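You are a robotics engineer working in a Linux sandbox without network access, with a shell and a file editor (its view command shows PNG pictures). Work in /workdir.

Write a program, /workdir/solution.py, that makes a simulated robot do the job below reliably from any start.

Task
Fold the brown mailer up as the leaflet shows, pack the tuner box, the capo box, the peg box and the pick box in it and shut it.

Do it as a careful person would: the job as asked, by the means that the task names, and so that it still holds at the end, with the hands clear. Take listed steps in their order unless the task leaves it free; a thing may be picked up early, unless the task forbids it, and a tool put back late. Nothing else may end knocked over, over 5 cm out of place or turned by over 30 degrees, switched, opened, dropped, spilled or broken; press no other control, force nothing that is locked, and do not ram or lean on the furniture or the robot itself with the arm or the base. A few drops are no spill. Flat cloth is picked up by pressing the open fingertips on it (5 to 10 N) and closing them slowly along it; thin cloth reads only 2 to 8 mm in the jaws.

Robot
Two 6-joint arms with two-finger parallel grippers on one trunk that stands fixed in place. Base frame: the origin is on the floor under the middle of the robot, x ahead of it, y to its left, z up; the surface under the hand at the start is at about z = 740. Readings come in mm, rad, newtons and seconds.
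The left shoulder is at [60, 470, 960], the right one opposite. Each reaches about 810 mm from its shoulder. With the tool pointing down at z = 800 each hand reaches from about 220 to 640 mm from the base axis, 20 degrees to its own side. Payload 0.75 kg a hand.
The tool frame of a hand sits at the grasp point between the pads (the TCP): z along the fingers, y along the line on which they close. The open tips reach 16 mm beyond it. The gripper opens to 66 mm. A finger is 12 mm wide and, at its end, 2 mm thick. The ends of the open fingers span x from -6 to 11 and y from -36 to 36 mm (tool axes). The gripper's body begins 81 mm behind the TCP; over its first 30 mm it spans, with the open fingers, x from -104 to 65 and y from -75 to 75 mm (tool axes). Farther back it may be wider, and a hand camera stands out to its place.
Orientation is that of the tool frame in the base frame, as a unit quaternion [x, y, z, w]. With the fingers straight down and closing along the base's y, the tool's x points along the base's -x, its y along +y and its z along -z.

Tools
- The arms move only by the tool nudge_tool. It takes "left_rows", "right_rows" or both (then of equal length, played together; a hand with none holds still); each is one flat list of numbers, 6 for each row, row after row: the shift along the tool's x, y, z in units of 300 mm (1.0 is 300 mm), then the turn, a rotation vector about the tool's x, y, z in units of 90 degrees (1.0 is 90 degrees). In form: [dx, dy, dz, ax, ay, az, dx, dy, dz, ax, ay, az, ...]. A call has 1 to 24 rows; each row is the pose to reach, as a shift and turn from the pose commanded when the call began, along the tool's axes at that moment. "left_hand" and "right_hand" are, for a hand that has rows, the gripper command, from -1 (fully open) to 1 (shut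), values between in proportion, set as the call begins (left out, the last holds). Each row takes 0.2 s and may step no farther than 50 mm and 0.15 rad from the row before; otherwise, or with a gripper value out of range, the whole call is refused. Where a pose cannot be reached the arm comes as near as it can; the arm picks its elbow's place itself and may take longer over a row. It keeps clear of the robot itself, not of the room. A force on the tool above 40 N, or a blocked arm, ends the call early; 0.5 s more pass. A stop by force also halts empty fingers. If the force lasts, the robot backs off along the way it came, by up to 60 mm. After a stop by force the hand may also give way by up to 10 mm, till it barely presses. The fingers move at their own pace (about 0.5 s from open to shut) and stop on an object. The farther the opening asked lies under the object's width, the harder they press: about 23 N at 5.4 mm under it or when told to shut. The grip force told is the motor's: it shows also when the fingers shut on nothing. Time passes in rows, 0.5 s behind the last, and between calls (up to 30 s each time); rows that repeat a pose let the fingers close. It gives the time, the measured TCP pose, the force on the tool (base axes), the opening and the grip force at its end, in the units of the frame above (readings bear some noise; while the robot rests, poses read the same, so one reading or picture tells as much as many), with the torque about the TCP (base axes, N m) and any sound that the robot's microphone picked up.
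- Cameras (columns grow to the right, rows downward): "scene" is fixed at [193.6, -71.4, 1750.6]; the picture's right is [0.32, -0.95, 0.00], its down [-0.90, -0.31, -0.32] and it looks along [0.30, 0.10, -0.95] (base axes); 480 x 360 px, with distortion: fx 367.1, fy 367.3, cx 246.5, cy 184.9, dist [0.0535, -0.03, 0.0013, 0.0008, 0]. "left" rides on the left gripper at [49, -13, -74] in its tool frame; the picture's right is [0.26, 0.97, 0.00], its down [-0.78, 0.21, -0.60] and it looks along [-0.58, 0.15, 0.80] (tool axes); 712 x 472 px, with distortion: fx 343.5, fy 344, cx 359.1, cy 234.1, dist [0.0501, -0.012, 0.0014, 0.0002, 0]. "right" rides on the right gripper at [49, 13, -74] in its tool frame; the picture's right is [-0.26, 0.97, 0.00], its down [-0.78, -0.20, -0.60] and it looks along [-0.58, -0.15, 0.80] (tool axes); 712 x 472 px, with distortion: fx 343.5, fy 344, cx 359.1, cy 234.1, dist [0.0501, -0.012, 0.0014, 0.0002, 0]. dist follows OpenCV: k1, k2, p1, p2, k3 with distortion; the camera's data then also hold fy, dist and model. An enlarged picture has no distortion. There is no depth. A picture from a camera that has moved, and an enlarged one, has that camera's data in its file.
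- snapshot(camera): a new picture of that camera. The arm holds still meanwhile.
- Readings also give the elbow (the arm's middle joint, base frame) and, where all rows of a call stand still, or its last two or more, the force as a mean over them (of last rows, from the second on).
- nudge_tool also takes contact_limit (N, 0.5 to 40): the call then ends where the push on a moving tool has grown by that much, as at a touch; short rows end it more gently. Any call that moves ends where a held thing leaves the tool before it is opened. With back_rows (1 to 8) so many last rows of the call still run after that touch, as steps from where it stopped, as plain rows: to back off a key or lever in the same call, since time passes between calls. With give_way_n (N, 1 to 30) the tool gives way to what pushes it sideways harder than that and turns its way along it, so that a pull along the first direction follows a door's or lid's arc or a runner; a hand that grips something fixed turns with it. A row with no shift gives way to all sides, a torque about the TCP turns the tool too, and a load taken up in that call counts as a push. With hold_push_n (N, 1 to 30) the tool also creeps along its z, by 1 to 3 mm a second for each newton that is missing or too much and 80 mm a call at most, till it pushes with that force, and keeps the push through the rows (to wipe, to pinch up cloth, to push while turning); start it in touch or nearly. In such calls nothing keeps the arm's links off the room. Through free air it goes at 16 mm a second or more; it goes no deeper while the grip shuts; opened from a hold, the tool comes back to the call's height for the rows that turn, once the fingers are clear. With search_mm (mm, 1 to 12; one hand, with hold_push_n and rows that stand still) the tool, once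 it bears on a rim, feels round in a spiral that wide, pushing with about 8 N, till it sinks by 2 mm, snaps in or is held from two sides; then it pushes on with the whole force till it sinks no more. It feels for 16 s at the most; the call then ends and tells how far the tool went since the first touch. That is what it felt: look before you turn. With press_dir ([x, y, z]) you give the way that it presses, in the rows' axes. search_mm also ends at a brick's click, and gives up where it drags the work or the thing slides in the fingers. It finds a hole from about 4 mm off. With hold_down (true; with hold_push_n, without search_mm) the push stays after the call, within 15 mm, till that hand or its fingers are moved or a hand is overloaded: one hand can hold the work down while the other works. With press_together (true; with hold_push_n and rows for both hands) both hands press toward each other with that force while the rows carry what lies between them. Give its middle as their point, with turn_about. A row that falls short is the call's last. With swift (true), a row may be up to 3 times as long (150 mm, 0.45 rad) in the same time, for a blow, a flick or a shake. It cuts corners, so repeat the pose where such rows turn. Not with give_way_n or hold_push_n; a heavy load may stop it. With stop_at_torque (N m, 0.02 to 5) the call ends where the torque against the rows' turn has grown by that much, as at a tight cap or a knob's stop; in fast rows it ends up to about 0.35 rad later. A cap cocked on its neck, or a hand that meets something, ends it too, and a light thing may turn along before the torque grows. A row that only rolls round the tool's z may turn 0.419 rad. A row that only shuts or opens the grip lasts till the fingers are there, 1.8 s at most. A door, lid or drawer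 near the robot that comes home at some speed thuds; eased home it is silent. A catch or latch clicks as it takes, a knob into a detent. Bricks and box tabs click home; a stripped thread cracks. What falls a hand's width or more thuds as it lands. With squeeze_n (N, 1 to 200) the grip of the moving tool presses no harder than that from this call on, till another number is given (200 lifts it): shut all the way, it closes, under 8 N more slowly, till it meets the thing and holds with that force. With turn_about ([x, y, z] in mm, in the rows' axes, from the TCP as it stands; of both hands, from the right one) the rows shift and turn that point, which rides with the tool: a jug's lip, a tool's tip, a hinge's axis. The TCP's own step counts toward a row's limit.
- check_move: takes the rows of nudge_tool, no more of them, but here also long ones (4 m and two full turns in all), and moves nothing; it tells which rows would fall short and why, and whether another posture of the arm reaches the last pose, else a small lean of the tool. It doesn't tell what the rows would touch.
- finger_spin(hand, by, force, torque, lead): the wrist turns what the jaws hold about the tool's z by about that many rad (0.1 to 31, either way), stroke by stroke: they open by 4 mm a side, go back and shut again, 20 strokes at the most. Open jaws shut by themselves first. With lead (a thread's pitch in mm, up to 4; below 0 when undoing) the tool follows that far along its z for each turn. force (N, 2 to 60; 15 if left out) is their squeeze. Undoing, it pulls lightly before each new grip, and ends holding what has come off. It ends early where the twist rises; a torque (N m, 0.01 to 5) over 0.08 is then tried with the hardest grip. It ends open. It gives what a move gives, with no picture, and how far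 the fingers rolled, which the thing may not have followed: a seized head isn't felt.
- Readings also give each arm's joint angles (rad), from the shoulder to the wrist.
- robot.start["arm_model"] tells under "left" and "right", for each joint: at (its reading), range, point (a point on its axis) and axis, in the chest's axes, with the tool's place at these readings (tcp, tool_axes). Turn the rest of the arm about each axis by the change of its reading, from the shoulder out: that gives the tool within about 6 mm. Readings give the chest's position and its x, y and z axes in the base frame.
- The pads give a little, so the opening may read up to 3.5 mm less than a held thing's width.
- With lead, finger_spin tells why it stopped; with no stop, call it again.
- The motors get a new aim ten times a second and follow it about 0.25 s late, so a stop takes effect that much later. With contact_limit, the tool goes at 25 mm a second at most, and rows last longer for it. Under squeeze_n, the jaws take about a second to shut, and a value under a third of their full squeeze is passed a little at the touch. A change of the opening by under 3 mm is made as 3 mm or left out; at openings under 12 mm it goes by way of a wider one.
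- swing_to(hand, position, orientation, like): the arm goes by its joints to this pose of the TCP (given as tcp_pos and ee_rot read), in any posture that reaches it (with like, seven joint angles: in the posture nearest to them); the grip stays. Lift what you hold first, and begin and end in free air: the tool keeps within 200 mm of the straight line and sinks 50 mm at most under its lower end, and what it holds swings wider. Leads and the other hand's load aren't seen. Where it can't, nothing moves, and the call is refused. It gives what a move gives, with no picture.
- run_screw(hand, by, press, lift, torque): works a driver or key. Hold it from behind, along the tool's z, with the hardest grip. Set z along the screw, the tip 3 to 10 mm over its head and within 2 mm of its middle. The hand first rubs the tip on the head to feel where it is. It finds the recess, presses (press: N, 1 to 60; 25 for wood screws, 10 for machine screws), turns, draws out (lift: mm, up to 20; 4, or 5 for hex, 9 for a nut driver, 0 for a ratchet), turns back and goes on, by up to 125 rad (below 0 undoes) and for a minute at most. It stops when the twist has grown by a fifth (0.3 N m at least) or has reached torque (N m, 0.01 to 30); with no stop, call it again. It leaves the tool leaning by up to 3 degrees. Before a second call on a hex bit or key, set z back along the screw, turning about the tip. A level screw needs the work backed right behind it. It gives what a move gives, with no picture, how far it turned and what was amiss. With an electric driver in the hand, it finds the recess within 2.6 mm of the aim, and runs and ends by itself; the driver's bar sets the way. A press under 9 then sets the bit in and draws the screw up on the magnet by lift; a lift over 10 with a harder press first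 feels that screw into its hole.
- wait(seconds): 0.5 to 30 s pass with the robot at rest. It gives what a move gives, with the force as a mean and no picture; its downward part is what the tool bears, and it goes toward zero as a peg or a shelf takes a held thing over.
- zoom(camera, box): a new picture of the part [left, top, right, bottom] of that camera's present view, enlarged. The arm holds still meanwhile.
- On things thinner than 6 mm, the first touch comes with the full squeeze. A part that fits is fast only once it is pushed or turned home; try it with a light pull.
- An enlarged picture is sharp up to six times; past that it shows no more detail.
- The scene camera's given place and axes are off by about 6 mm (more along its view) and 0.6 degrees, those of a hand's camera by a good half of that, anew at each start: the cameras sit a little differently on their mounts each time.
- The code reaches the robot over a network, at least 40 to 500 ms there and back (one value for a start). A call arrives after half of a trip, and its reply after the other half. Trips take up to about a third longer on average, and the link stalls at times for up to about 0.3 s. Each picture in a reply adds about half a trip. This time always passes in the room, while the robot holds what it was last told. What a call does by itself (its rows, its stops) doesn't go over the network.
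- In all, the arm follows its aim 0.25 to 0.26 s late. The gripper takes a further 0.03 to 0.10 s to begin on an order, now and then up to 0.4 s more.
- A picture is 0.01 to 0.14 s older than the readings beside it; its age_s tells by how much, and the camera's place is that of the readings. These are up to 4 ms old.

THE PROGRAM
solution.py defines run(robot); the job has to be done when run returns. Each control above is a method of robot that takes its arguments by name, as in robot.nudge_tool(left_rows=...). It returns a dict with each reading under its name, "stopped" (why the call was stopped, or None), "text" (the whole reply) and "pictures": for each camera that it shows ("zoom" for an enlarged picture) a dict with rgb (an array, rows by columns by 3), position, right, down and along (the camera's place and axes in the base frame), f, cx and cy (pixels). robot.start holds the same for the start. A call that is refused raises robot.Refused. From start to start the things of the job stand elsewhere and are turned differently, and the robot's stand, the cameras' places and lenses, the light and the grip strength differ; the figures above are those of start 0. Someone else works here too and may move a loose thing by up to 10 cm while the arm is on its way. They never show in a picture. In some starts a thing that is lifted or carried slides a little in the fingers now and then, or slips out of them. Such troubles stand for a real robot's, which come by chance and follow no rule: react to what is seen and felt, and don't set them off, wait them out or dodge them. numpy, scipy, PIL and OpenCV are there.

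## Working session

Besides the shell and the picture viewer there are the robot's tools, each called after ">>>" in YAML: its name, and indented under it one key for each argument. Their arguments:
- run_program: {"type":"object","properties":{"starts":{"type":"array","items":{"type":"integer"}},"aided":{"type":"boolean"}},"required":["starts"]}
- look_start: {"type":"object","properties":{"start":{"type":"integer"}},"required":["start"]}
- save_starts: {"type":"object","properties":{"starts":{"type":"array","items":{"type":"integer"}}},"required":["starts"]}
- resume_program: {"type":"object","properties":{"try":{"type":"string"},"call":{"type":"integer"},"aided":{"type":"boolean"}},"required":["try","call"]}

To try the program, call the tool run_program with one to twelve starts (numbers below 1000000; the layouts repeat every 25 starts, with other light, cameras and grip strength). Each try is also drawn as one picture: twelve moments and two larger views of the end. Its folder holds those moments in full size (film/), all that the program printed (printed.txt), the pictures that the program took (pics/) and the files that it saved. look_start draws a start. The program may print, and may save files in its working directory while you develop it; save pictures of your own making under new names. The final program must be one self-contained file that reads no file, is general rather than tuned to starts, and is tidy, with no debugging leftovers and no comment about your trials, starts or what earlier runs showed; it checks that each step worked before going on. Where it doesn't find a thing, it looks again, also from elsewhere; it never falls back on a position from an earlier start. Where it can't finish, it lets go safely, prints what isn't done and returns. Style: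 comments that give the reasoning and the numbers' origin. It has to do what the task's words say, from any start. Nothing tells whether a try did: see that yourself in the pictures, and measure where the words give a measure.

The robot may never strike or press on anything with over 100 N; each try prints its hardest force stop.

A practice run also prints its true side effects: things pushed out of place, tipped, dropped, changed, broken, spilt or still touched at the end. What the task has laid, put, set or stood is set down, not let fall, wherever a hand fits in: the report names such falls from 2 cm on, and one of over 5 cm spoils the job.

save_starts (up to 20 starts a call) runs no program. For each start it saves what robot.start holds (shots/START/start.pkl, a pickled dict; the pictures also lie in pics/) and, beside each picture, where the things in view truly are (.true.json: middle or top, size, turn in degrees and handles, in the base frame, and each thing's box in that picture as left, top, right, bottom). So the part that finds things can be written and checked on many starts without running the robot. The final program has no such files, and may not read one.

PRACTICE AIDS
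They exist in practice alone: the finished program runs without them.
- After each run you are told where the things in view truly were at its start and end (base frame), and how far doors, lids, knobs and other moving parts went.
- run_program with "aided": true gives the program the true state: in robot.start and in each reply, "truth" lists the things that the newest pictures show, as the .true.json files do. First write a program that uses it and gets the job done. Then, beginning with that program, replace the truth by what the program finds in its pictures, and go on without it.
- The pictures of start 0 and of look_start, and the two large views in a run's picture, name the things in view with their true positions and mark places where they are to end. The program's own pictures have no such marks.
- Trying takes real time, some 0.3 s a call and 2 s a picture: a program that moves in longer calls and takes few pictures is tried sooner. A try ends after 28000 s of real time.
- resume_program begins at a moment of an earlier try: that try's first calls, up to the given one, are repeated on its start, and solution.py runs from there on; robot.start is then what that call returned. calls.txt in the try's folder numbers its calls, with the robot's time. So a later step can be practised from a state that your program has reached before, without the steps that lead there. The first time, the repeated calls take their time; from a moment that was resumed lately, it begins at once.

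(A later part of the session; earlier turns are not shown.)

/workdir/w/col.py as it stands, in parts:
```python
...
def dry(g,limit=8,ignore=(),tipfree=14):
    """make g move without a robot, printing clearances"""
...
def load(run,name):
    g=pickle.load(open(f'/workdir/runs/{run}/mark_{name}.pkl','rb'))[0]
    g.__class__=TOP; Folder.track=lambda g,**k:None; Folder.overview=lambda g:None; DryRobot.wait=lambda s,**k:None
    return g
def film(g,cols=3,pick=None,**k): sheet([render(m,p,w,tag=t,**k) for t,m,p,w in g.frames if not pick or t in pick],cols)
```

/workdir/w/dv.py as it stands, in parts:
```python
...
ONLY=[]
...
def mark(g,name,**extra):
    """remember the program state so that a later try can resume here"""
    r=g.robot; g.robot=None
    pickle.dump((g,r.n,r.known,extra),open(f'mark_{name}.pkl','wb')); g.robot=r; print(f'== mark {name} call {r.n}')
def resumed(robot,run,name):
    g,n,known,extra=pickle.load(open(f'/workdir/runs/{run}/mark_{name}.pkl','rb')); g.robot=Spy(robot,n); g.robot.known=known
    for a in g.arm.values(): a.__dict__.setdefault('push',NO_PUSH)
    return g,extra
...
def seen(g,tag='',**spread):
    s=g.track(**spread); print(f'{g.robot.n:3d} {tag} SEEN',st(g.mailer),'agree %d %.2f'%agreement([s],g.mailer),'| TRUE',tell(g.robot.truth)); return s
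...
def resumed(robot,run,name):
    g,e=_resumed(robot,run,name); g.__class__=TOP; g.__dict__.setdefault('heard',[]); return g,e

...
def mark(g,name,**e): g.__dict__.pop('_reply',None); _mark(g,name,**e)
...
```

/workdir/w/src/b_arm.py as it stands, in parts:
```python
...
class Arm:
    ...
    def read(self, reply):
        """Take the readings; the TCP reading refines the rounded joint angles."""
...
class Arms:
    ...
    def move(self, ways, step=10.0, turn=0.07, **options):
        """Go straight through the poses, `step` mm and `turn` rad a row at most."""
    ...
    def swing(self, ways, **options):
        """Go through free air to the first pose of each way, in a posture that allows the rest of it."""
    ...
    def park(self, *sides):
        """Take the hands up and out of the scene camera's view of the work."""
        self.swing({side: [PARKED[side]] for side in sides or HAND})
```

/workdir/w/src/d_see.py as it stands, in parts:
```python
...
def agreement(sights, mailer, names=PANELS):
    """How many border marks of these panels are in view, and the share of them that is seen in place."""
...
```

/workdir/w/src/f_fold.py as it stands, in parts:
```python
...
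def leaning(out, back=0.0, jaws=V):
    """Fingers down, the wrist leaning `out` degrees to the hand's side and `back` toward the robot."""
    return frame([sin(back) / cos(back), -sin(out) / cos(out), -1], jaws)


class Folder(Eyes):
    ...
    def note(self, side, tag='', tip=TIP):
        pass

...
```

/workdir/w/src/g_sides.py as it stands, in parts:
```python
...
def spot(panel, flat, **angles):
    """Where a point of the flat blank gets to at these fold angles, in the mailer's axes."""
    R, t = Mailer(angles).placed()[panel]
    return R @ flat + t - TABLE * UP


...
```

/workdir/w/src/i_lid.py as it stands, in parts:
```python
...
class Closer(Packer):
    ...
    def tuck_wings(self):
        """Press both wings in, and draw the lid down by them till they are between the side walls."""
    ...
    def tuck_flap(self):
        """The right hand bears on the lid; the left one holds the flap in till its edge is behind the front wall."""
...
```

```bash
cd /workdir/w; cat src/i_lid.py dv.py col.py t1.py
```

```text
from h_boxes import *
# --------------------------------------------------------------------------
# The lid. Nothing latches it: it is held by its flap and wings pressing on
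# the walls. So they are creased no farther than needed, and stay springy.
# --------------------------------------------------------------------------


class Closer(Packer):

    def shift_tray(self, goal):
        """Slide the erected mailer by its side walls."""
        R, start = leaning(4, 9, -V), self.mailer
        v = OUTER_V - 4

        def poses(*steps):
            return {s: [mailer.tcp(s, (ALONG, v, z), R, TIP) for mailer, z in steps] for s in HAND}

        self.mailer = start.but(**goal)
        self.swing(poses((start, 125), (start, 38), (self.mailer, 38)), jaws=dict.fromkeys(HAND, 40))
        self.move(poses((start, 38)), step=14)
        self.grip(dict.fromkeys(HAND, SHUT), squeeze_n=200)
        self.note(LEFT, 'walls'); self.note(RIGHT, 'walls')
        self.move(poses((self.mailer, 38)), step=6)
        self.grip(dict.fromkeys(HAND, 30))
        self.move(poses((self.mailer, 110)), step=16)

    def crease(self, sides, panel, at, slant, jaws, angle, rest):
        """Take a flat panel between the jaws and turn it about its crease, which puts no force on the lid."""
        R, down = frame(-(U * cos(slant) + V * sin(slant)), jaws), -4 * UP / len(sides)
        names = [panel + TAG[side] * (panel not in PANELS) for side in sides]

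        def poses(*steps):
            return {side: [self.mailer.but(**dict.fromkeys(names, a)).riding(side, panel, at, R, TIP + [0, 0, short], push)
                           for a, short, push in steps] for side in sides}

        way_in = [(0, 85, NO_PUSH), (0, 0, NO_PUSH)]
        turn = [(a, 0, down) for a in np.linspace(0, angle, 9)]
        way_out = [(a, 0, NO_PUSH) for a in np.linspace(angle, rest, 4)[1:]]
        self.swing(poses(*way_in, *turn), jaws=dict.fromkeys(sides, 36))
        self.move(poses(*way_in[1:]), step=14)
        self.grip(dict.fromkeys(sides, SHUT), squeeze_n=200)
        for side in sides:
            self.note(side, 'gripped')
        if not all(1 < self.arm[side].width < 6 for side in sides):
            raise Trouble('the fingers missed the %s' % panel)
        self.mailer.update(dict.fromkeys(names, angle))
        self.move(poses(*turn), step=8)
        for side in sides:
            self.note(side, 'turned')
        self.mailer.update(dict.fromkeys(names, rest))
        self.move(poses(*way_out), turn=0.1)
        self.grip(dict.fromkeys(sides, 22))
        self.move(poses((rest, 70, NO_PUSH)), step=16)
        self.note(sides[0], 'off')

    def crease_flap(self):
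        self.crease([LEFT], 'flap', (FLAP_U + 11, 35), 45, -UP, 100, 48)

    def crease_wings(self):
        self.crease([LEFT, RIGHT], 'wing', (LID_U + 52, WING_V + 10), 58, -UP, 84, 45)

    def on_panel(self, side, panel, flat, R, gap=0, press=0, push=NO_PUSH, **folds):
        """The shut fingertips on the outside of a panel of the left half, or `gap` off it."""
        folds = dict(self.mailer, x=0, y=0, yaw=0, **folds)
        at = spot(panel, np.array([*flat, -CARD / 2 - gap]), **folds)
        normal = spot(panel, np.array([*flat, 1 - CARD / 2 - gap]), **folds) - at
        return self.at(side, at, R, push=press * normal + push)

    def tuck_wings(self):
        """Press both wings in, and draw the lid down by them till they are between the side walls."""
        R, flat = leaning(50, 0, V), (LID_U + 74, WING_V + 24)

        def poses(*steps):
            return {side: [self.on_panel(side, 'wingL', flat, R, gap, press, drag * np.array([-0.3, 0, -1]), wingL=wing, lid=lid)
                           for wing, lid, gap, press, drag in steps] for side in HAND}

        way_in = [(45, 0, 75, 0, 0), (45, 0, 18, 0, 0)]
        squeeze = [(50, 0, 3, 0, 0), (65, 0, 3, 2, 1), (80, 0, 3, 4, 2), (96, 2, 3, 5.5, 3)]
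        lower = [(96, lid, 3, 5.5, 3.5) for lid in (12, 24, 36, 50)]
        self.swing(poses(*way_in, *squeeze, *lower), jaws=dict.fromkeys(HAND, SHUT))
        self.move(poses(*way_in[1:]), step=14)
        for steps in (squeeze, lower[:2], lower[2:]):
            self.mailer.update(wingL=96, wingR=96, lid=steps[-1][1])
            self.move(poses(*steps), step=5)
            self.note(LEFT, 'wings'); self.note(RIGHT, 'wings')
        self.mailer.update(wingL=88, wingR=88, lid=45)
        self.move(poses((90, 48, 4, 0, 0), (90, 45, 40, 0, 0)), step=12)
        self.note(LEFT, 'off')

    def tuck_flap(self):
        """The right hand bears on the lid; the left one holds the flap in till its edge is behind the front wall."""
        def on_lid(lid, gap, press):
            return self.on_panel(RIGHT, 'lid', (LID_U + 50, 15), leaning(40, (lid - 75) * 0.55, -V), gap, press, lid=lid)

        def on_flap(lid, flap, gap, press):
            R = leaning(14, np.interp(lid + flap, (100, 170), (30, 44)), V)
            return self.on_panel(LEFT, 'flap', (FLAP_U + 32, 20), R, gap, press, lid=lid, flap=flap)

        lid, flap = self.mailer['lid'], self.mailer['flap']
        fold = [on_flap(lid, a, 3, f) for a, f in zip(np.linspace(flap, 112, 5), (0, 2.5, 4.5, 6, 6.5))]
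        tuck = {LEFT: [on_flap(a, 112, 3, 6.5) for a in (55, 62, 69)], RIGHT: [on_lid(a, 2, 9) for a in (55, 62, 69)]}
        self.swing({LEFT: [on_flap(lid, flap, 50, 0)] + fold + tuck[LEFT], RIGHT: [on_lid(lid, 60, 0)] + tuck[RIGHT]})
        self.move({LEFT: [on_flap(lid, flap, 15, 0)], RIGHT: [on_lid(lid, 10, 0), on_lid(lid, 2, 0), on_lid(lid, 2, 5)]})
        self.note(RIGHT, 'on lid')
        self.mailer['flap'] = 112
        self.move({LEFT: fold}, step=6)
        self.note(LEFT, 'flap in')
        self.mailer['lid'] = 69
        self.move(tuck, step=4)
        self.note(LEFT, 'tucked'); self.note(RIGHT, 'tucked')
        self.move({LEFT: [on_flap(69, 112, 3, 0), withdrawn(on_flap(69, 112, 3, 0), 50)]}, step=12)
        self.mailer.update(lid=90, flap=90)
        self.move({RIGHT: [on_lid(a, 2, 10) for a in (76, 83, 90)]}, step=4)
        self.note(RIGHT, 'down')
        self.move({RIGHT: [on_lid(90, 2, 0), on_lid(90, 60, 0)]})
        self.note(RIGHT, 'off')
"""development harness"""
import sys,os,pickle,time
sys.path.insert(0,'/workdir/w/src')
import glob,importlib
_last=sorted(os.path.basename(f)[:-3] for f in glob.glob('/workdir/w/src/?_*.py'))[-1]
globals().update({k:v for k,v in vars(importlib.import_module(_last)).items() if not k.startswith('__')})
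np.set_printoptions(precision=1,suppress=True,linewidth=200)
SH={'front wall':'front','back wall':'back','lid':'lid','tuck flap':'flap','lid flap':'flap'}
for s,t in (('left','L'),('right','R')):
    SH.update({s+' outer wall':'outer'+t,s+' wall top':'top'+t,s+' inner wall':'inner'+t,s+' front ear':'frontear'+t,s+' back ear':'backear'+t,s+' lid wing':'wing'+t})
def angles(T): return {SH.get(t['name'][13:],t['name'][13:]):t['now'] for t in T or [] if 'now' in t}
def true_pose(T):
    m=[t for t in T or [] if t['name']=='brown mailer']
    if not m: return None
    m=m[0]; yaw=(m['yaw']+180)%180-90
    return dict(x=m['centre'][0],y=m['centre'][1],yaw=yaw,z=m['centre'][2],tilt=m['tilt'])
ONLY=[]
def short(k): return k.replace('backear','bE').replace('frontear','fE').replace('inner','in').replace('outer','out')
def tell(T):
    p=true_pose(T)
    return ' '.join(f'{short(k)}={v:.0f}' for k,v in sorted(angles(T).items()) if abs(v)>0.9 and (not set(ONLY)-{'cmd'} or k in ONLY))+(f" @{p['x']:.0f},{p['y']:.0f},{p['yaw']:.0f}"+(f" z{p['z']:.0f} tilt{p['tilt']}" if p['tilt'] or p['z']>742 else '') if p else '')
class Spy:
    """wraps the robot: counts calls, keeps the last truth"""
    def __init__(s,r,n=0): s.r=r; s.start=r.start; s.Refused=r.Refused; s.n=n; s.truth=r.start.get('truth'); s.t=r.start.get('t',0); s.known={}; s.log=[]
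    def __getattr__(s,k):
        if k.startswith('__'): raise AttributeError(k)
        f=getattr(s.r,k)
        def call(**kw):
            r=f(**kw); s.n+=1; s.t=r.get('t',s.t)
            if r.get('truth'): s.truth=r['truth']; s.known.update(angles(s.truth))
            if r.get('stopped'): print('  !! call',s.n,'STOP',r['stopped'])
            odd=[l for l in r["text"].split("\n") if not l.startswith(("stops so far","stopped in",'t:','left_','right_','chest','scene','zoom','left:','right:','left joints','right joints'))]
            if odd and k not in('snapshot','zoom'): print('  !! call',s.n,' | '.join(odd)[:200])
            return r
        return call
def show(g,side,m,tag='',tip=(2.5,0,16.)):
    a=g.arm[side]; p,R=a.pose(); P,S,_=a.aim(); tip=np.array(tip)*[1,side,1]; A=m.axes()
    print(f"{g.robot.n:3d} {tag} {a.name[0]} tip",m.local(p+R@tip),'lag',A.T@(P+S@tip-p-R@tip),'F',np.round(A.T@a.force),'w',a.width,'sq',getattr(a,'squeeze',0),tell(g.robot.truth))
def full(g,tag=''): g.overview(); print(f'{g.robot.n:3d} {tag} TRUE',tell(g.robot.truth))
def mark(g,name,**extra):
    """remember the program state so that a later try can resume here"""
    r=g.robot; g.robot=None
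    pickle.dump((g,r.n,r.known,extra),open(f'mark_{name}.pkl','wb')); g.robot=r; print(f'== mark {name} call {r.n}')
def resumed(robot,run,name):
    g,n,known,extra=pickle.load(open(f'/workdir/runs/{run}/mark_{name}.pkl','rb')); g.robot=Spy(robot,n); g.robot.known=known
    for a in g.arm.values(): a.__dict__.setdefault('push',NO_PUSH)
    return g,extra
def drawn(sight,m,scale=1,wire=False):
    im=cv2.resize(sight.camera['rgb'],None,fx=scale,fy=scale,interpolation=cv2.INTER_CUBIC)[:,:,::-1].copy()
    b=Border(m,sight.camera); px,f,v=b.match(sight,3); good=f&(np.linalg.norm(px-b.pixels,axis=1)<1.5)
    for p,g_,v_ in zip(b.pixels,good,v):
        if abs(p).max()<5000: cv2.circle(im,tuple(int(x) for x in ((p+.5)*scale-.5)*8),8,(0,255,0) if g_ else (0,0,255) if v_ else (255,128,0),-1,cv2.LINE_AA,3)
    return im
def sheet(ims,cols,name='/workdir/w/a.png'):
    H=max(i.shape[0] for i in ims);W=max(i.shape[1] for i in ims); o=[]
    for i in ims: z=np.zeros((H,W,3),np.uint8); z[:i.shape[0],:i.shape[1]]=i; o.append(z)
    while len(o)%cols: o.append(np.zeros((H,W,3),np.uint8))
    cv2.imwrite(name,np.vstack([np.hstack(o[r:r+cols]) for r in range(0,len(o),cols)]))
def arr(c): return dict(c,**{k:np.array(c[k],float) for k in('position','right','down','along')})
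def st(m): return ' '.join(f'{k}={v:.1f}' if k in POSE else f'{k}={v:.0f}' for k,v in m.items() if k in POSE or abs(v)>1)
def seen(g,tag='',**spread):
    s=g.track(**spread); print(f'{g.robot.n:3d} {tag} SEEN',st(g.mailer),'agree %d %.2f'%agreement([s],g.mailer),'| TRUE',tell(g.robot.truth)); return s
def keep(g,name,s=None,m=None):
    s=s or g.mailer_view(); pickle.dump((s.camera,m or g.mailer,g.robot.truth),open(f'pic_{name}.pkl','wb')); return s
def verbose(): Folder.note=lambda g,side,tag='',tip=TIP: show(g,side,g.mailer,tag,tip)
verbose()

SHOTS=[]
def tipshot(g,side,tip=TIP,half=60,cam=None,tag=''):
    a=g.arm[side]; p,R=a.pose(); c=g.arm[cam or side]
    camera=c.camera(g.robot.r.start['pictures'].get(c.name) or g.hand_view(c.side).camera)
    x,y=project(camera,p+R@(tip*[1,side,1]))
    im=g.robot.zoom(camera=c.name,box=[int(x-half),int(y-half*.66),int(x+half),int(y+half*.66)])['pictures']['zoom']['rgb']
    im=cv2.resize((255*(im/255.)**.7).astype(np.uint8)[:,:,::-1],(480,318),interpolation=cv2.INTER_AREA)
    cv2.putText(im,f'{g.robot.n} {tag}',(3,14),0,0.5,(0,0,255),1); SHOTS.append(im); sheet(SHOTS,3)

def watch(g,side,eye,target,roll=0):
    """put a hand's camera at eye (mailer axes), looking at target"""
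    a=g.arm[side]; E=g.mailer.point(eye); T=g.mailer.point(target); al=unit(T-E); r=unit(np.cross(al,UP)); view=np.column_stack([r,np.cross(al,r),al])@rot_z(roll)
    R=view@a.mount[1].T; return Pose(E-R@a.mount[0],R)
def peek(g,side,at,half=60,tag=''):
    c=g.arm[side]; S=g.robot.r.start['pictures']
    if c.name not in S: S[c.name]=g.hand_view(side).camera
    x,y=project(c.camera(S[c.name]),g.mailer.point(at))
    im=g.robot.zoom(camera=c.name,box=[int(x-half),int(y-half*.66),int(x+half),int(y+half*.66)])['pictures']['zoom']['rgb']
    im=cv2.resize((255*(im/255.)**.7).astype(np.uint8)[:,:,::-1],(480,318),interpolation=cv2.INTER_AREA)
    cv2.putText(im,f'{g.robot.n} {tag}',(3,14),0,0.5,(0,0,255),1); SHOTS.append(im); sheet(SHOTS,3)
TOP=[c for c in list(globals().values()) if isinstance(c,type) and issubclass(c,Folder)][-1]
_resumed=resumed
def resumed(robot,run,name):
    g,e=_resumed(robot,run,name); g.__class__=TOP; g.__dict__.setdefault('heard',[]); return g,e

LOG=[]
def logging():
    send=Arms.send; take=Arms.take
    def t(self,reply): self._reply=reply; return take(self,reply)
    def f(self,paths,**o):
        r=send(self,paths,**o); R=self.__dict__.pop('_reply')
        if not r[1]:
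            for s in paths:
                a=self.arm[s]; LOG.append((s,a.command,a.q,a.wanted,a.push,a.force,1000*np.array(R[a.name+'_ft_torque'])))
            pickle.dump(LOG,open('log.pkl','wb'))
        return r
    Arms.send=f; Arms.take=t
_mark=mark
def mark(g,name,**e): g.__dict__.pop('_reply',None); _mark(g,name,**e)
def rejoin(robot,run,name,n,**state):
    """program state of a mark, arms as they now are"""
    g,_=resumed(robot,run,name); g.robot.n=n; g.mailer.update(state)
    for a in g.arm.values(): a.read(robot.start); a.wanted=a.q; a.push=NO_PUSH; a.command=a.q+lead(a.side,a.q)
    for a in g.arm.values(): g.synchronise(a)
    return g
def boxes(g):
    g.overview(); p=true_pose(g.robot.truth); m=Mailer(p) if p else g.mailer
    print('   boxes',' | '.join(f"{t['name'][:3]} {np.array(t['centre'])} uvz{m.local(np.array(t['centre']))} yaw{(t['yaw']+180)%180-90:.0f} tilt{t['tilt']}" for t in g.robot.truth or [] if t['name'].endswith(' box')),tell(g.robot.truth))
"""dev only: clearances between hands, card, table and deck"""
from dv import *
from scipy.spatial import ConvexHull
import itertools
def box(x,y,z): return np.array(list(itertools.product(x,y,z)),float)
def hand_parts(w,side=1):
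    P={}
    for s,n in ((1,'f+'),(-1,'f-')):
        pts=[]
        for back,yi,yo,x0,x1 in ((0,0,2.5,-4,9),(55,4.8,28,-22,27),(72,6.3,32,-28,32),(90,8,34,-28,32)):
            pts+=[(x,s*(w/2+y),16-back) for x in (x0,x1) for y in (yi,yo)]
        P[n]=np.array(pts)
    P['bar']=box((-24,24),(-77,77),(-106,-76))
    P['cam']=box((20,66),(-13*side-16,-13*side+16),(-100,-66))
    P['dummy']=np.vstack([box((-104,-55),(-24,24),(-150,-95)),box((-25,),(-24,24),(-160,-120))])
    P['motor']=box((-32,32),(-38,38),(-225,-106))
    return P
def dense(v,step=5):
    h=ConvexHull(v); out=[]
    for a,b,c in v[h.simplices]:
        n=int(max(np.linalg.norm(a-b),np.linalg.norm(a-c),np.linalg.norm(b-c))/step)+1
        i,j=np.mgrid[:n+1,:n+1].reshape(2,-1); k=i+j<=n
        out.append(a+np.outer(i[k]/n,b-a)+np.outer(j[k]/n,c-a))
    return np.unique(np.round(np.vstack(out),1),axis=0)
_c={}
def parts(w,side):
    key=(round(w),side)
    if key not in _c: _c[key]={n:(v,np.unique(np.round(ConvexHull(v).equations,5),axis=0),dense(v,7)) for n,v in hand_parts(key[0],side).items()}
    return _c[key]
def panel_points():
    out={}
    for n,(_,_,_,o) in PANELS.items():
        o=np.array(o,np.float32); lo,hi=o.min(0),o.max(0)
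        G=[p for p in np.mgrid[lo[0]:hi[0]:4.,lo[1]:hi[1]:4.].reshape(2,-1).T if cv2.pointPolygonTest(o,tuple(map(float,p)),False)>0]
        for a,b in zip(o,np.roll(o,-1,0)): G+=list(np.linspace(a,b,int(np.linalg.norm(a-b)/2)+2))
        G=np.array(G); out[n]=np.c_[G,np.zeros(len(G))]
    return out
PP=panel_points()
def sdf(eq,pts): return (pts@eq[:,:3].T+eq[:,3]).max(1)
def clear(m,poses,widths,g=None,limit=12,tipfree=0):
    """list of (gap, hand part, thing) under limit"""
    out=[]; pl=m.placed() if m is not None else {}
    for side,pose in poses.items():
        p,R=pose[:2]; t=TAG[side]
        for n,(v,eq,d) in parts(widths[side],side).items():
            W=d@R.T+p; far=d[:,2]<16-tipfree
            for pn,(Rp,tp) in pl.items():
                loc=(PP[pn]@Rp.T+tp-p)@R
                if tipfree and n[0]=='f': loc=loc[loc[:,2]<16-tipfree]
                if len(loc): out.append((sdf(eq,loc).min()-1.5,t+n,pn))
            out.append((W[far,2].min()-TABLE,t+n,'table'))
            out.append((np.maximum(W[:,0]-176,W[:,2]-834).min(),t+n,'deck'))
            if side==LEFT and RIGHT in poses:
                p2,R2=poses[RIGHT][:2]
                for n2,(v2,eq2,d2) in parts(widths[RIGHT],RIGHT).items(): out.append((sdf(eq2,(W-p2)@R2).min(),t+n,'R'+n2))
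        if g is not None:
            q=g.arm[side].joints_for(pose)
            if q is None: out.append((-99,t,'REACH'))
            elif abs(q[4])<0.3: out.append((0,t,'wrist-singular'))
            elif q[2]<0.45: out.append((0,t,'stretched'))
    return sorted(o for o in out if o[0]<limit)
def fmt(c,n=7): return ' '.join(f'{a}/{b}:{d:.0f}' for d,a,b in c[:n])
def faces(m,poses,widths):
    F=[]
    for pn,(R,t) in m.placed().items():
        o=np.array(PANELS[pn][3]); F.append((np.c_[o,np.zeros(len(o))]@R.T+t,(90,140,190)))
    for side,pose in poses.items():
        p,R=pose[:2]
        for n,(v,eq,d) in parts(widths[side],side).items():
            W=v@R.T+p
            for s in ConvexHull(v).simplices: F.append((W[s],(200,120,90) if side==LEFT else (110,190,110)))
    F.append((np.array([[176,-300,834],[176,300,834],[120,300,834],[120,-300,834.]]),(120,120,120)))
    return F
def render(m,poses,widths,az=-60,el=30,scale=.9,size=(420,340),tag=''):
    d=-np.array([cos(el)*cos(az),cos(el)*sin(az),sin(el)]); r=unit(np.cross(d,UP)); dn=np.cross(d,r); c=m.point([20,0,70])
    W,H=size; im=np.full((H,W,3),235,np.uint8); zb=np.full((H,W),1e9); yy,xx=np.mgrid[:H,:W]
    for P,col in faces(m,poses,widths):
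        q=np.c_[(P-c)@r*scale+W/2,(P-c)@dn*scale+H/2,(P-c)@d]
        n=np.sum(np.cross(q,np.roll(q,-1,0)),0)
        if abs(n[2])<1e-3: continue
        k=np.zeros((H,W),np.uint8); cv2.fillPoly(k,[np.round(q[:,:2]*8).astype(np.int32)],1,8,3)
        e=np.zeros((H,W),np.uint8)
        if len(P)>3: cv2.polylines(e,[np.round(q[:,:2]*8).astype(np.int32)],True,1,1,8,3)
        z=np.clip(q[0,2]-(n[0]*(xx-q[0,0])+n[1]*(yy-q[0,1]))/n[2],q[:,2].min(),q[:,2].max()); k=((k|e)>0)&(z<zb)
        N=unit(np.sum(np.cross(P,np.roll(P,-1,0)),0)); sh=.55+.45*abs(N@unit([.3,.5,.8]))
        im[k]=np.array(col)*sh; im[k&(e>0)]=30; zb[k]=z[k]
    cv2.putText(im,tag,(3,14),0,.5,(0,0,255),1); return im
def wire(im,camera,pose,w,side,scale=1):
    p,R=pose[:2]
    for n,(v,eq,d) in parts(w,side).items():
        px=(project(camera,v@R.T+p)*scale).astype(np.int32); cv2.polylines(im,[cv2.convexHull(px)],True,(0,255,0),1)
    return im

class DryRobot:
    n=0; truth=None; known={}
def dry(g,limit=8,ignore=(),tipfree=14):
    """make g move without a robot, printing clearances"""
    g.robot=DryRobot(); g.ignore=set(ignore); g.frames=[]
    def play(self,paths,jaws=None,**o):
        for s,w in (jaws or {}).items(): self.arm[s].width=w or getattr(self,'shut_width',0)
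        n=max(map(len,paths.values())); worst={}; q4=9
        for k in sorted(set(range(0,n,2))|{n-1}):
            for s,p in paths.items(): self.arm[s].q=self.arm[s].wanted=p[min(k,len(p)-1)][0]; self.arm[s].push=p[-1][1]
            for d,a,b in clear(self.mailer,{s:self.arm[s].pose() for s in HAND},{s:self.arm[s].width for s in HAND},None,limit,tipfree):
                if b not in self.ignore and d<worst.get((a,b),(99,))[0]: worst[a,b]=(d,k)
        jump=max(np.abs(np.diff([q for q,_ in p],axis=0)).max() if len(p)>1 else 0 for p in paths.values())
        q4=min(abs(q[4]) for p in paths.values() for q,_ in p); q2=min(q[2] for p in paths.values() for q,_ in p)
        w=sorted((d,k,a,b) for (a,b),(d,k) in worst.items())
        import inspect; f=[f for f in inspect.stack() if f.function not in('play','move','swing','grip','tilt','park','tj')][0]
        print(f'{f.function}:{f.lineno} n={n}',' '.join(f'{a}/{b}:{d:.0f}@{k}' for d,k,a,b in w[:6]),('JUMP%.2f'%jump if jump>.25 else ''),('q4=%.2f'%q4 if q4<.3 else ''),('q2=%.2f'%q2 if q2<.55 else ''))
    Arms.play=play
    for a in g.arm.values(): a.in_step=True
    Folder.note=lambda g,side,tag='',tip=TIP: g.frames.append((tag,Mailer(g.mailer),{s:g.arm[s].pose() for s in HAND},{s:g.arm[s].width for s in HAND}))
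    return g
def load(run,name):
    g=pickle.load(open(f'/workdir/runs/{run}/mark_{name}.pkl','rb'))[0]
    g.__class__=TOP; Folder.track=lambda g,**k:None; Folder.overview=lambda g:None; DryRobot.wait=lambda s,**k:None
    return g
def film(g,cols=3,pick=None,**k): sheet([render(m,p,w,tag=t,**k) for t,m,p,w in g.frames if not pick or t in pick],cols)
from col import *
g=dry(load('059_start12','packed'),ignore=('floor',),tipfree=12,limit=14); g.heard=[]; g.shut_width=2
g.shut_width=8; g.shift_tray(dict(x=400,y=0,yaw=0)); g.park(); g.shut_width=2
g.ignore={'flap'}; g.crease_flap(); g.ignore=set(); g.park(LEFT)
g.ignore={'wingL','wingR'}; g.crease_wings(); g.ignore=set(); g.shut_width=0
try: g.tuck_wings(); g.tuck_flap(); g.park()
finally: film(g,4,size=(330,270),scale=.7)
```

```bash
cd /workdir; ls runs/060_start12 runs/060_start12/film; cat runs/060_start12/printed.txt | cut -c1-220; ls runs | tail -5
```

```text
runs/060_start12:
calls.txt
film
film.png
mark_flap.pkl
mark_shifted.pkl
mark_tucked.pkl
mark_wings.pkl
pics
printed.txt
solution.py

runs/060_start12/film:
00_971s.png
01_1024s.png
02_1024s.png
03_1082s.png
04_1082s.png
05_1144s.png
06_1144s.png
07_1207s.png
08_1207s.png
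09_1273s.png
10_1273s.png
11_1304s.png
417 walls l tip [-47.8 110.9  38.2] lag [-0.7  1.4 -0.2] F [ 2. -4. -1.] w 9.0 sq 21.5 back=89 front=89 wingL=1 @365,18,3
417 walls r tip [-34.7 -66.3  40.2] lag [-0.7  0.4 -2.2] F [-0.  0.  0.] w 9.1 sq 20.7 back=89 front=89 wingL=1 @365,18,3
423  SEEN x=399.1 y=1.3 yaw=0.5 front=88 back=88 frontearL=89 backearL=89 frontearR=89 backearR=89 outerL=90 topL=83 innerL=97 outerR=90 topR=83 innerR=97 agree 286 0.52 | TRUE wingL=1 @403,-5,-1
== mark shifted call 423
427 gripped l tip [ 60.2  35.6 176.1] lag [ 1.3 -0.6 -0.7] F [-6.  4. -1.] w 2.0 sq 20.9 back=89 front=89 lid=-1 wingL=1 @403,-5,-1
429 turned l tip [ 52.6  35.6 165.2] lag [-2.3 -0.6 -2.4] F [-1.  2.  7.] w 2.0 sq 20.5 back=89 flap=99 front=89 lid=2 wingL=1 @404,-5,-1 z743 tilt2
432 off l tip [ 18.3  83.9 204.6] lag [-0.7  0.6  1.8] F [ 4. -3. -3.] w 22.1 sq 0.0 back=89 flap=47 front=89 wingL=1 @406,-6,-2
434  SEEN x=402.9 y=-0.4 yaw=-0.8 front=88 back=88 frontearL=89 backearL=89 frontearR=89 backearR=89 outerL=90 topL=83 innerL=97 outerR=90 topR=83 innerR=97 flap=44 lid=4 agree 312 0.68 | TRUE flap=47 wingL=1 @406,-6,-2
== mark flap call 434
438 gripped l tip [ 54.6  91.  110.8] lag [ 1.3  1.1 -0.6] F [ 0. -0.  1.] w 2.0 sq 21.1 flap=47 lid=2 @407,-7,-1
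438 gripped r tip [ 54.8 -91.6 110. ] lag [ 1.1 -0.5  0.2] F [-2. -0. -0.] w 2.0 sq 20.7 flap=47 lid=2 @407,-7,-1
440 turned l tip [ 44.5  80.7 109.4] lag [1.4 2.4 0.6] F [-0. -1.  2.] w 2.1 sq 21.3 flap=47 lid=2 wingL=83 wingR=83 @408,-6,-2
440 turned r tip [ 45.6 -83.3 108.8] lag [0.4 0.2 1.2] F [-1. -3.  2.] w 2.0 sq 21.0 flap=47 lid=2 wingL=83 wingR=83 @408,-6,-2
443 off l tip [  6.7 128.9 144. ] lag [-1.   2.2  1.8] F [ 3. -3. -2.] w 22.0 sq 0.0 flap=47 lid=1 wingL=42 wingR=42 @411,-7,-2
445  SEEN x=408.3 y=-0.5 yaw=-1.3 front=88 back=88 frontearL=89 backearL=89 frontearR=89 backearR=89 outerL=90 topL=83 innerL=97 outerR=90 topR=83 innerR=97 flap=44 lid=5 wingL=45 wingR=47 agree 310 0.62 | TRUE flap=47 w
== mark wings call 445
448 wings l tip [ 24.2  76.8 125.9] lag [8.9 7.2 6.4] F [ 5.  1. -1.] w 0.0 sq 16.1 flap=47 lid=2 wingL=42 wingR=42 @376,-3,0
448 wings r tip [ 26.4 -78.5 129.6] lag [ 6.7 -5.6  2.7] F [ 0. -1. -0.] w 0.0 sq 16.6 flap=47 lid=2 wingL=42 wingR=42 @376,-3,0
449 wings l tip [ -7.2  72.1 111.1] lag [14.4 12.   6.7] F [ 5. -2. -3.] w 0.0 sq 16.3 flap=47 lid=3 wingL=42 wingR=42 @346,4,0
449 wings r tip [ -6.  -73.4 114.7] lag [ 13.2 -10.7   3. ] F [ 1.  1. -2.] w 0.0 sq 16.4 flap=47 lid=3 wingL=42 wingR=42 @346,4,0
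450 wings l tip [-27.   72.1  88.6] lag [13.2 12.   1.1] F [-1.  1.  1.] w 0.0 sq 15.9 back=91 lid=3 wingL=42 wingR=42 @325,8,2
450 wings r tip [-26.  -74.1  89.5] lag [ 12.2 -10.    0.2] F [2. 2. 1.] w 0.0 sq 16.7 back=91 lid=3 wingL=42 wingR=42 @325,8,2
451 off l tip [-10.  123.3  92.7] lag [-0.6  0.3  3.3] F [ 4. -1. -2.] w 0.0 sq 16.5 back=91 lid=2 wingL=42 wingR=42 @325,8,2
453  SEEN x=409.4 y=-4.3 yaw=-3.3 front=88 back=88 frontearL=89 backearL=89 frontearR=89 backearR=89 outerL=90 topL=83 innerL=97 outerR=90 topR=83 innerR=97 flap=44 lid=46 wingL=88 wingR=88 agree 331 0.04 | TRUE flap=47 
== mark tucked call 453
456 on lid r tip [  6.4 -11.5  86.4] lag [19.  -3.5 10.4] F [-3. -2.  0.] w 0.0 sq 16.1 back=91 flap=48 front=90 lid=7 wingL=42 wingR=42 @325,8,2
457 flap in l tip [ -5.7  25.4 144.2] lag [-27.4  -5.4 -36.4] F [-4.  3. 26.] w 0.0 sq 16.5 back=91 flap=75 lid=19 wingL=40 wingR=40 @325,8,2 z749 tilt8
  !! call 458 STOP stopped in row 7 (left hand): the force on the tool passed its limit at 40 N (the readings are from after the stop); the commanded pose is now the measured one
Traceback (most recent call last):
  File "solution.py", line 11, in run
    g.tuck_flap(); g.park(); seen(g,lid=10); mark(g,'shut')
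    ~~~~~~~~~~~^^
  File "/workdir/w/src/i_lid.py", line 109, in tuck_flap
    self.move(tuck, step=4)
    ~~~~~~~~~^^^^^^^^^^^^^^
  File "/workdir/w/src/b_arm.py", line 274, in move
    self.play({side: path[1:] for side, path in paths.items()}, **options)
    ~~~~~~~~~^^^^^^^^^^^^^^^^^^^^^^^^^^^^^^^^^^^^^^^^^^^^^^^^^^^^^^^^^^^^^
  File "/workdir/w/src/b_arm.py", line 260, in play
    raise Trouble('the move was stopped: ' + stopped)
a_geom.Trouble: the move was stopped: stopped in row 7 (left hand): the force on the tool passed its limit at 40 N (the readings are from after the stop); the commanded pose is now the measured one
056_start12
057_start12
058_start12
059_start12
060_start12
```

View /workdir/runs/060_start12/film.png

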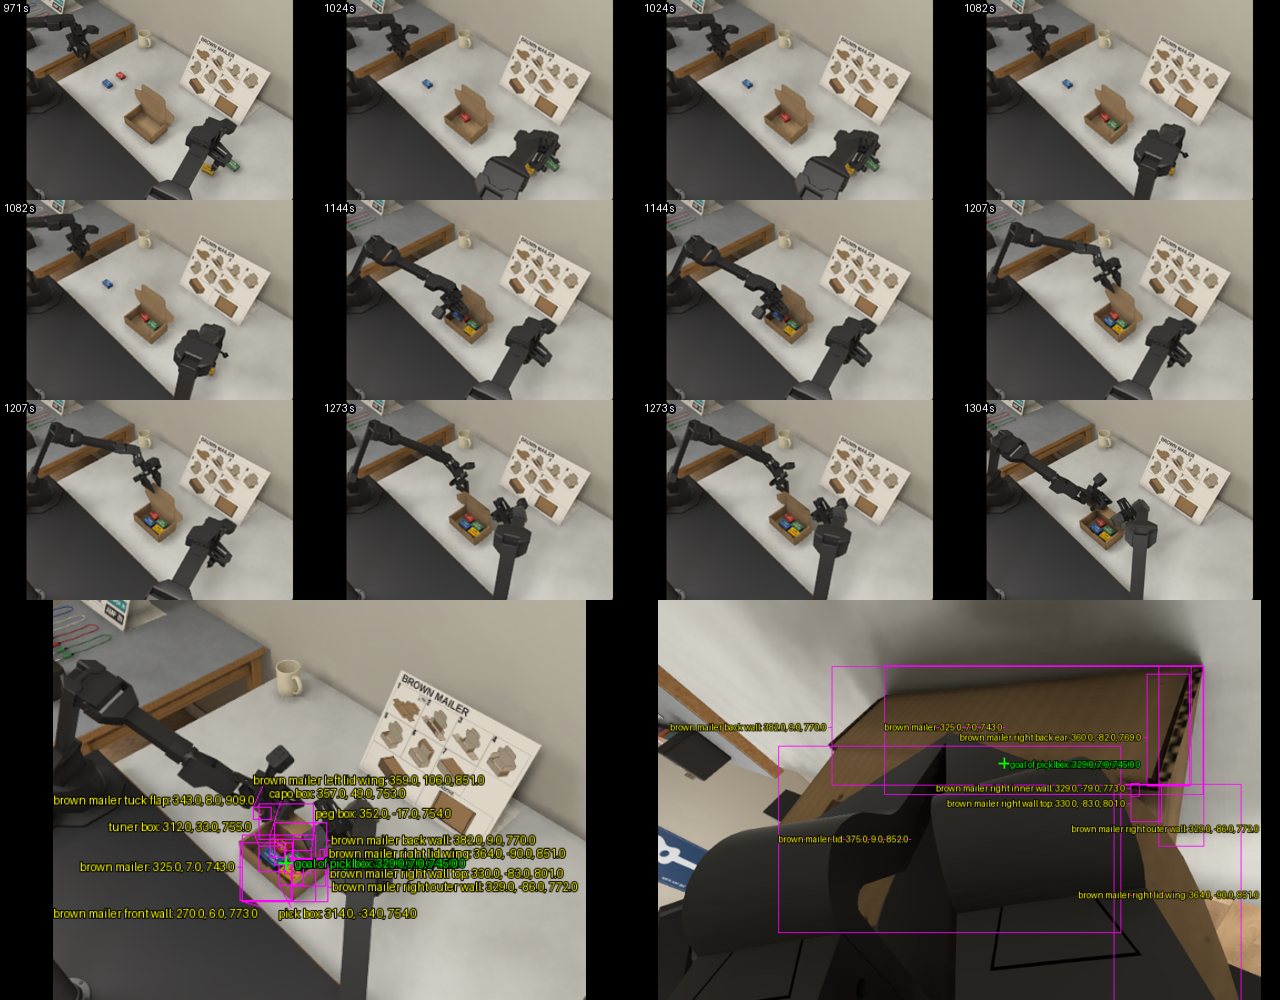

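```bash
cd /workdir/w; python - <<'E'
import re
s=open('src/i_lid.py').read()
a=s.index('    def tuck_wings'); b=s.index('    def tuck_flap')
s=s[:a]+'''    def tuck_wings(self):
        """Press both wings in, and draw the lid down by them till they are between the side walls."""
        R, depth = leaning(50, 0, V), 47 * sin(min(self.mailer['wingL'], self.mailer['wingR'], 50)) - 4

        def poses(*steps):
            return {side: [self.at(side, spot('lid', np.array([LID_U + 74, v, depth]), back=self.mailer['back'], lid=lid), R,
                                   push=-press * V - drag * UP) for v, lid, press, drag in steps] for side in HAND}

        way_in = [(175, 0, 0, 0), (128, 0, 0, 0)]
        squeeze = [(119, 0, 0, 0), (114, 0, 3, 0), (80, 0, 4.5, 0)]
        lower = [(80, lid, 4.5, 2.5) for lid in (2, 14, 26, 38, 52)]
        self.swing(poses(*way_in, *squeeze, *lower), jaws=dict.fromkeys(HAND, SHUT))
        self.move(poses(*way_in[1:]), step=14)
        for steps in (squeeze, lower[:2], lower[2:3], lower[3:]):
            self.mailer.update(wingL=96, wingR=96, lid=steps[-1][1])
            self.move(poses(*steps), step=5)
            self.note(LEFT, 'wings'); self.note(RIGHT, 'wings')
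        self.mailer.update(wingL=88, wingR=88, lid=45)
        self.move(poses((88, 50, 0, 0), (125, 45, 0, 0)), step=12)
        self.note(LEFT, 'off')

'''+s[b:]
open('src/i_lid.py','w').write(s)
E
cat > /workdir/solution.py <<'E'
import sys
sys.path.insert(0,'/workdir/w')
from col import *
def run(robot):
    g,_=resumed(robot,'060_start12','wings')
    ONLY[:]='back lid flap wingL wingR front'.split()
    g.tuck_wings(); g.park(); s=seen(g,x=12,lid=10,flap=5); mark(g,'tucked')
    if agreement([s],g.mailer)[1]>0.3:
        g.tuck_flap(); g.park(); seen(g,lid=10); mark(g,'shut')
E
cat > t1.py <<'E'
from col import *
g=dry(load('060_start12','wings'),ignore=('floor',),tipfree=12,limit=14); g.heard=[]; g.shut_width=0
try: g.tuck_wings(); g.tuck_flap(); g.park()
finally: film(g,4,size=(330,270),scale=.7)
E
python t1.py
```

```text
tuck_wings:80 n=10    
tuck_wings:81 n=4    
tuck_wings:84 n=11 Rf+/wingR:4@10 Lf-/wingL:4@10 Lf-/flap:14@10 Rf+/flap:14@10   
tuck_wings:84 n=5 Lf-/wingL:1@0 Rf+/wingR:1@0 Lf-/lid:1@0 Rf+/lid:1@0 Lf+/wingL:11@0 Rf-/wingR:11@0   
tuck_wings:84 n=4 Rf+/wingR:2@0 Lf-/wingL:2@0 Lf-/lid:2@0 Rf+/lid:2@0 Lf+/lid:11@0 Rf-/wingR:11@0   
tuck_wings:84 n=8 Rf+/wingR:2@2 Lf-/wingL:2@2 Rf+/lid:2@2 Lf-/lid:2@2 Rf-/wingR:11@2 Lf+/wingL:11@2   
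tuck_wings:87 n=5 Rf+/wingR:12@0 Lf-/wingL:12@0 Lf-/lid:13@0 Rf+/lid:13@0   
tuck_flap:102 n=34    
tuck_flap:103 n=7 Rf+/lid:1@6 Rf-/lid:7@6 Rf+/wingR:11@6   
tuck_flap:106 n=11 Rf+/lid:1@0 Rf-/lid:7@0 Rf+/wingR:11@0   
tuck_flap:109 n=13 Lf+/flap:3@8 Lf+/lid:3@8 Rf+/lid:3@12 Lf-/flap:3@8 Lf-/lid:3@8 Rf-/lid:9@12   
tuck_flap:111 n=7 Rf+/lid:3@0 Lf+/flap:5@0 Lf-/flap:5@0 Rf-/lid:9@0 Lf+/lid:10@0 Lf-/lid:10@0   Traceback (most recent call last):
  File "/workdir/w/t1.py", line 3, in <module>
    try: g.tuck_wings(); g.tuck_flap(); g.park()
                         ~~~~~~~~~~~^^
  File "/workdir/w/src/i_lid.py", line 113, in tuck_flap
    self.move({RIGHT: [on_lid(a, 2, 10) for a in (76, 83, 90)]}, step=4)
    ~~~~~~~~~^^^^^^^^^^^^^^^^^^^^^^^^^^^^^^^^^^^^^^^^^^^^^^^^^^^^^^^^^^^
  File "/workdir/w/src/b_arm.py", line 272, in move
    path.append((self.arm[side].follow(path[-1][0], pose), pose.push))
                 ~~~~~~~~~~~~~~~~~~~~~^^^^^^^^^^^^^^^^^^^
  File "/workdir/w/src/b_arm.py", line 161, in follow
    raise Trouble('the %s hand cannot reach %s' % (self.name, np.round(pose[0])))
a_geom.Trouble: the right hand cannot reach [417. -26. 831.]
```

>>> resume_program:
  try: "060_start12"
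  call: 445
  aided: true

```text
start 12: the program ran to its end; ended at 1287 s after 9 calls; force stops 0; side effects: none; picture: runs/061_start12/film.png
truly, at the start (base frame, mm): brown mailer middle [364.0, 46.0, 741.0], turned -64.0 degrees; tuner box middle [396.0, 298.0, 750.0], turned -52.0 degrees; brown mailer inside top [368.0, 48.0, 743.0], turned -64.0 degrees; capo box middle [679.0, 251.0, 749.0], turned -105.0 degrees; peg box middle [641.0, -289.0, 750.0], turned -62.0 degrees; pick box middle [402.0, -353.0, 749.0], turned -76.0 degrees; brown mailer right front ear middle [339.0, -92.0, 741.0], turned to -0.0 degrees (shut 90.0, open 0.0); brown mailer right inner wall middle [444.0, -120.0, 741.0], turned to 0.0 degrees (shut 90.0, open 0.0); brown mailer right wall top middle [431.0, -92.0, 741.0], turned to 0.0 degrees (shut 90.0, open 0.0); brown mailer right outer wall middle [417.0, -64.0, 741.0], turned to -0.0 degrees (shut 90.0, open 0.0); brown mailer right back ear middle [488.0, -21.0, 741.0], turned to 0.0 degrees (shut 90.0, open 0.0); brown mailer left outer wall middle [311.0, 156.0, 741.0], turned to -0.0 degrees (shut 90.0, open 0.0); brown mailer left wall top middle [297.0, 185.0, 741.0], turned to 0.0 degrees (shut 90.0, open 0.0); brown mailer front wall middle [289.0, 10.0, 741.0], turned to 0.0 degrees (shut 90.0, open 0.0); brown mailer left back ear middle [389.0, 185.0, 741.0], turned to 0.0 degrees (shut 90.0, open 0.0); brown mailer left front ear middle [240.0, 114.0, 741.0], turned to -0.0 degrees (shut 90.0, open 0.0)
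truly, at the end (base frame, mm): brown mailer middle [324.0, -6.0, 741.0], turned -92.0 degrees; tuner box middle [311.0, 21.0, 753.0], turned -93.0 degrees; brown mailer inside top [328.0, -6.0, 743.0], turned -92.0 degrees; capo box middle [358.0, 34.0, 752.0], turned -101.0 degrees; peg box middle [349.0, -32.0, 753.0], turned -93.0 degrees; pick box middle [310.0, -47.0, 752.0], turned -89.0 degrees; brown mailer right lid wing middle [358.0, -105.0, 853.0], turned to 41.4 degrees (shut 90.0, open 0.0); brown mailer left lid wing middle [365.0, 90.0, 853.0], turned to 41.7 degrees (shut 90.0, open 0.0); brown mailer right wall top middle [320.0, -96.0, 799.0], turned to 82.8 degrees (shut 90.0, open 0.0); brown mailer left wall top middle [327.0, 85.0, 799.0], turned to 82.5 degrees (shut 90.0, open 0.0); brown mailer right outer wall middle [320.0, -99.0, 770.0], turned to 89.6 degrees (shut 90.0, open 0.0); brown mailer left outer wall middle [327.0, 88.0, 770.0], turned to 89.6 degrees (shut 90.0, open 0.0); brown mailer right inner wall middle [320.0, -92.0, 771.0], turned to 96.5 degrees (shut 90.0, open 0.0); brown mailer left inner wall middle [327.0, 81.0, 771.0], turned to 96.8 degrees (shut 90.0, open 0.0); brown mailer tuck flap middle [354.0, -7.0, 922.0], turned to 46.6 degrees (shut 90.0, open 0.0); brown mailer lid middle [375.0, -8.0, 852.0], turned to 1.4 degrees (shut 90.0, open 0.0)
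truly, parts that move: brown mailer right front ear turns from 90 (shut) to 0 (open) degrees: -0 at the start, -0 to -0 on the way, -0 at the end; brown mailer right inner wall turns from 90 (shut) to 0 (open) degrees: 0 at the start, 0 to 96.5 on the way, 96.5 at the end; brown mailer right wall top turns from 90 (shut) to 0 (open) degrees: 0 at the start, 0 to 82.8 on the way, 82.8 at the end; brown mailer right outer wall turns from 90 (shut) to 0 (open) degrees: -0 at the start, -0 to 89.6 on the way, 89.6 at the end; brown mailer right back ear turns from 90 (shut) to 0 (open) degrees: 0 at the start, 0 to 0 on the way, 0 at the end; brown mailer left outer wall turns from 90 (shut) to 0 (open) degrees: -0 at the start, -0 to 89.6 on the way, 89.6 at the end; brown mailer left wall top turns from 90 (shut) to 0 (open) degrees: 0 at the start, 0 to 82.5 on the way, 82.5 at the end; brown mailer front wall turns from 90 (shut) to 0 (open) degrees: 0 at the start, 0 to 89.5 on the way, 89.5 at the end
448 wings l tip [ 22.7  67.9 136.9] lag [ 8.4 12.1 -3.7] F [-3.  3. -1.] w 0.0 sq 16.0 flap=47 lid=3 wingL=42 wingR=42 @373,-9,-3
448 wings r tip [ 22.  -68.4 137.2] lag [  9.1 -11.6  -4. ] F [-2. -1. -0.] w 0.0 sq 16.5 flap=47 lid=3 wingL=42 wingR=42 @373,-9,-3
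449 wings l tip [  3.3  70.  120.4] lag [10.4 10.   4.2] F [ 2. -0. -1.] w 0.0 sq 16.3 flap=47 lid=4 wingL=42 wingR=42 @357,-8,-2
449 wings r tip [  5.1 -71.  122.1] lag [ 8.6 -9.   2.5] F [ 4.  2. -1.] w 0.0 sq 16.1 flap=47 lid=4 wingL=42 wingR=42 @357,-8,-2
450 wings l tip [ -8.9  70.8 110.2] lag [9.8 9.2 3.9] F [-1.  1. -1.] w 0.0 sq 16.4 flap=47 lid=4 wingL=42 wingR=41 @345,-7,-2
450 wings r tip [ -7.  -72.6 111.9] lag [ 7.9 -7.4  2.2] F [ 3.  2. -3.] w 0.0 sq 16.6 flap=47 lid=4 wingL=42 wingR=41 @345,-7,-2
451 wings l tip [-26.   71.9  82.9] lag [8.2 8.1 0.7] F [-1.  1. -0.] w 0.0 sq 15.8 back=91 lid=2 wingL=42 wingR=41 @324,-6,-2
451 wings r tip [-25.3 -72.2  84.2] lag [ 7.4 -7.8 -0.5] F [ 2.  2. -1.] w 0.0 sq 16.8 back=91 lid=2 wingL=42 wingR=41 @324,-6,-2
452 off l tip [-15.6 125.7  89.4] lag [ 1.4 -0.7  3.2] F [-2.  1. -2.] w 0.0 sq 16.4 back=91 lid=1 wingL=42 wingR=41 @324,-6,-2
454  SEEN x=411.7 y=0.9 yaw=3.4 front=88 back=88 frontearL=89 backearL=89 frontearR=89 backearR=89 outerL=90 topL=83 innerL=97 outerR=90 topR=83 innerR=97 flap=44 lid=44 wingL=88 wingR=88 agree 309 0.03 | TRUE flap=47 lid=1 wingL=42 wingR=41 @324,-6,-2
== mark tucked call 454
```

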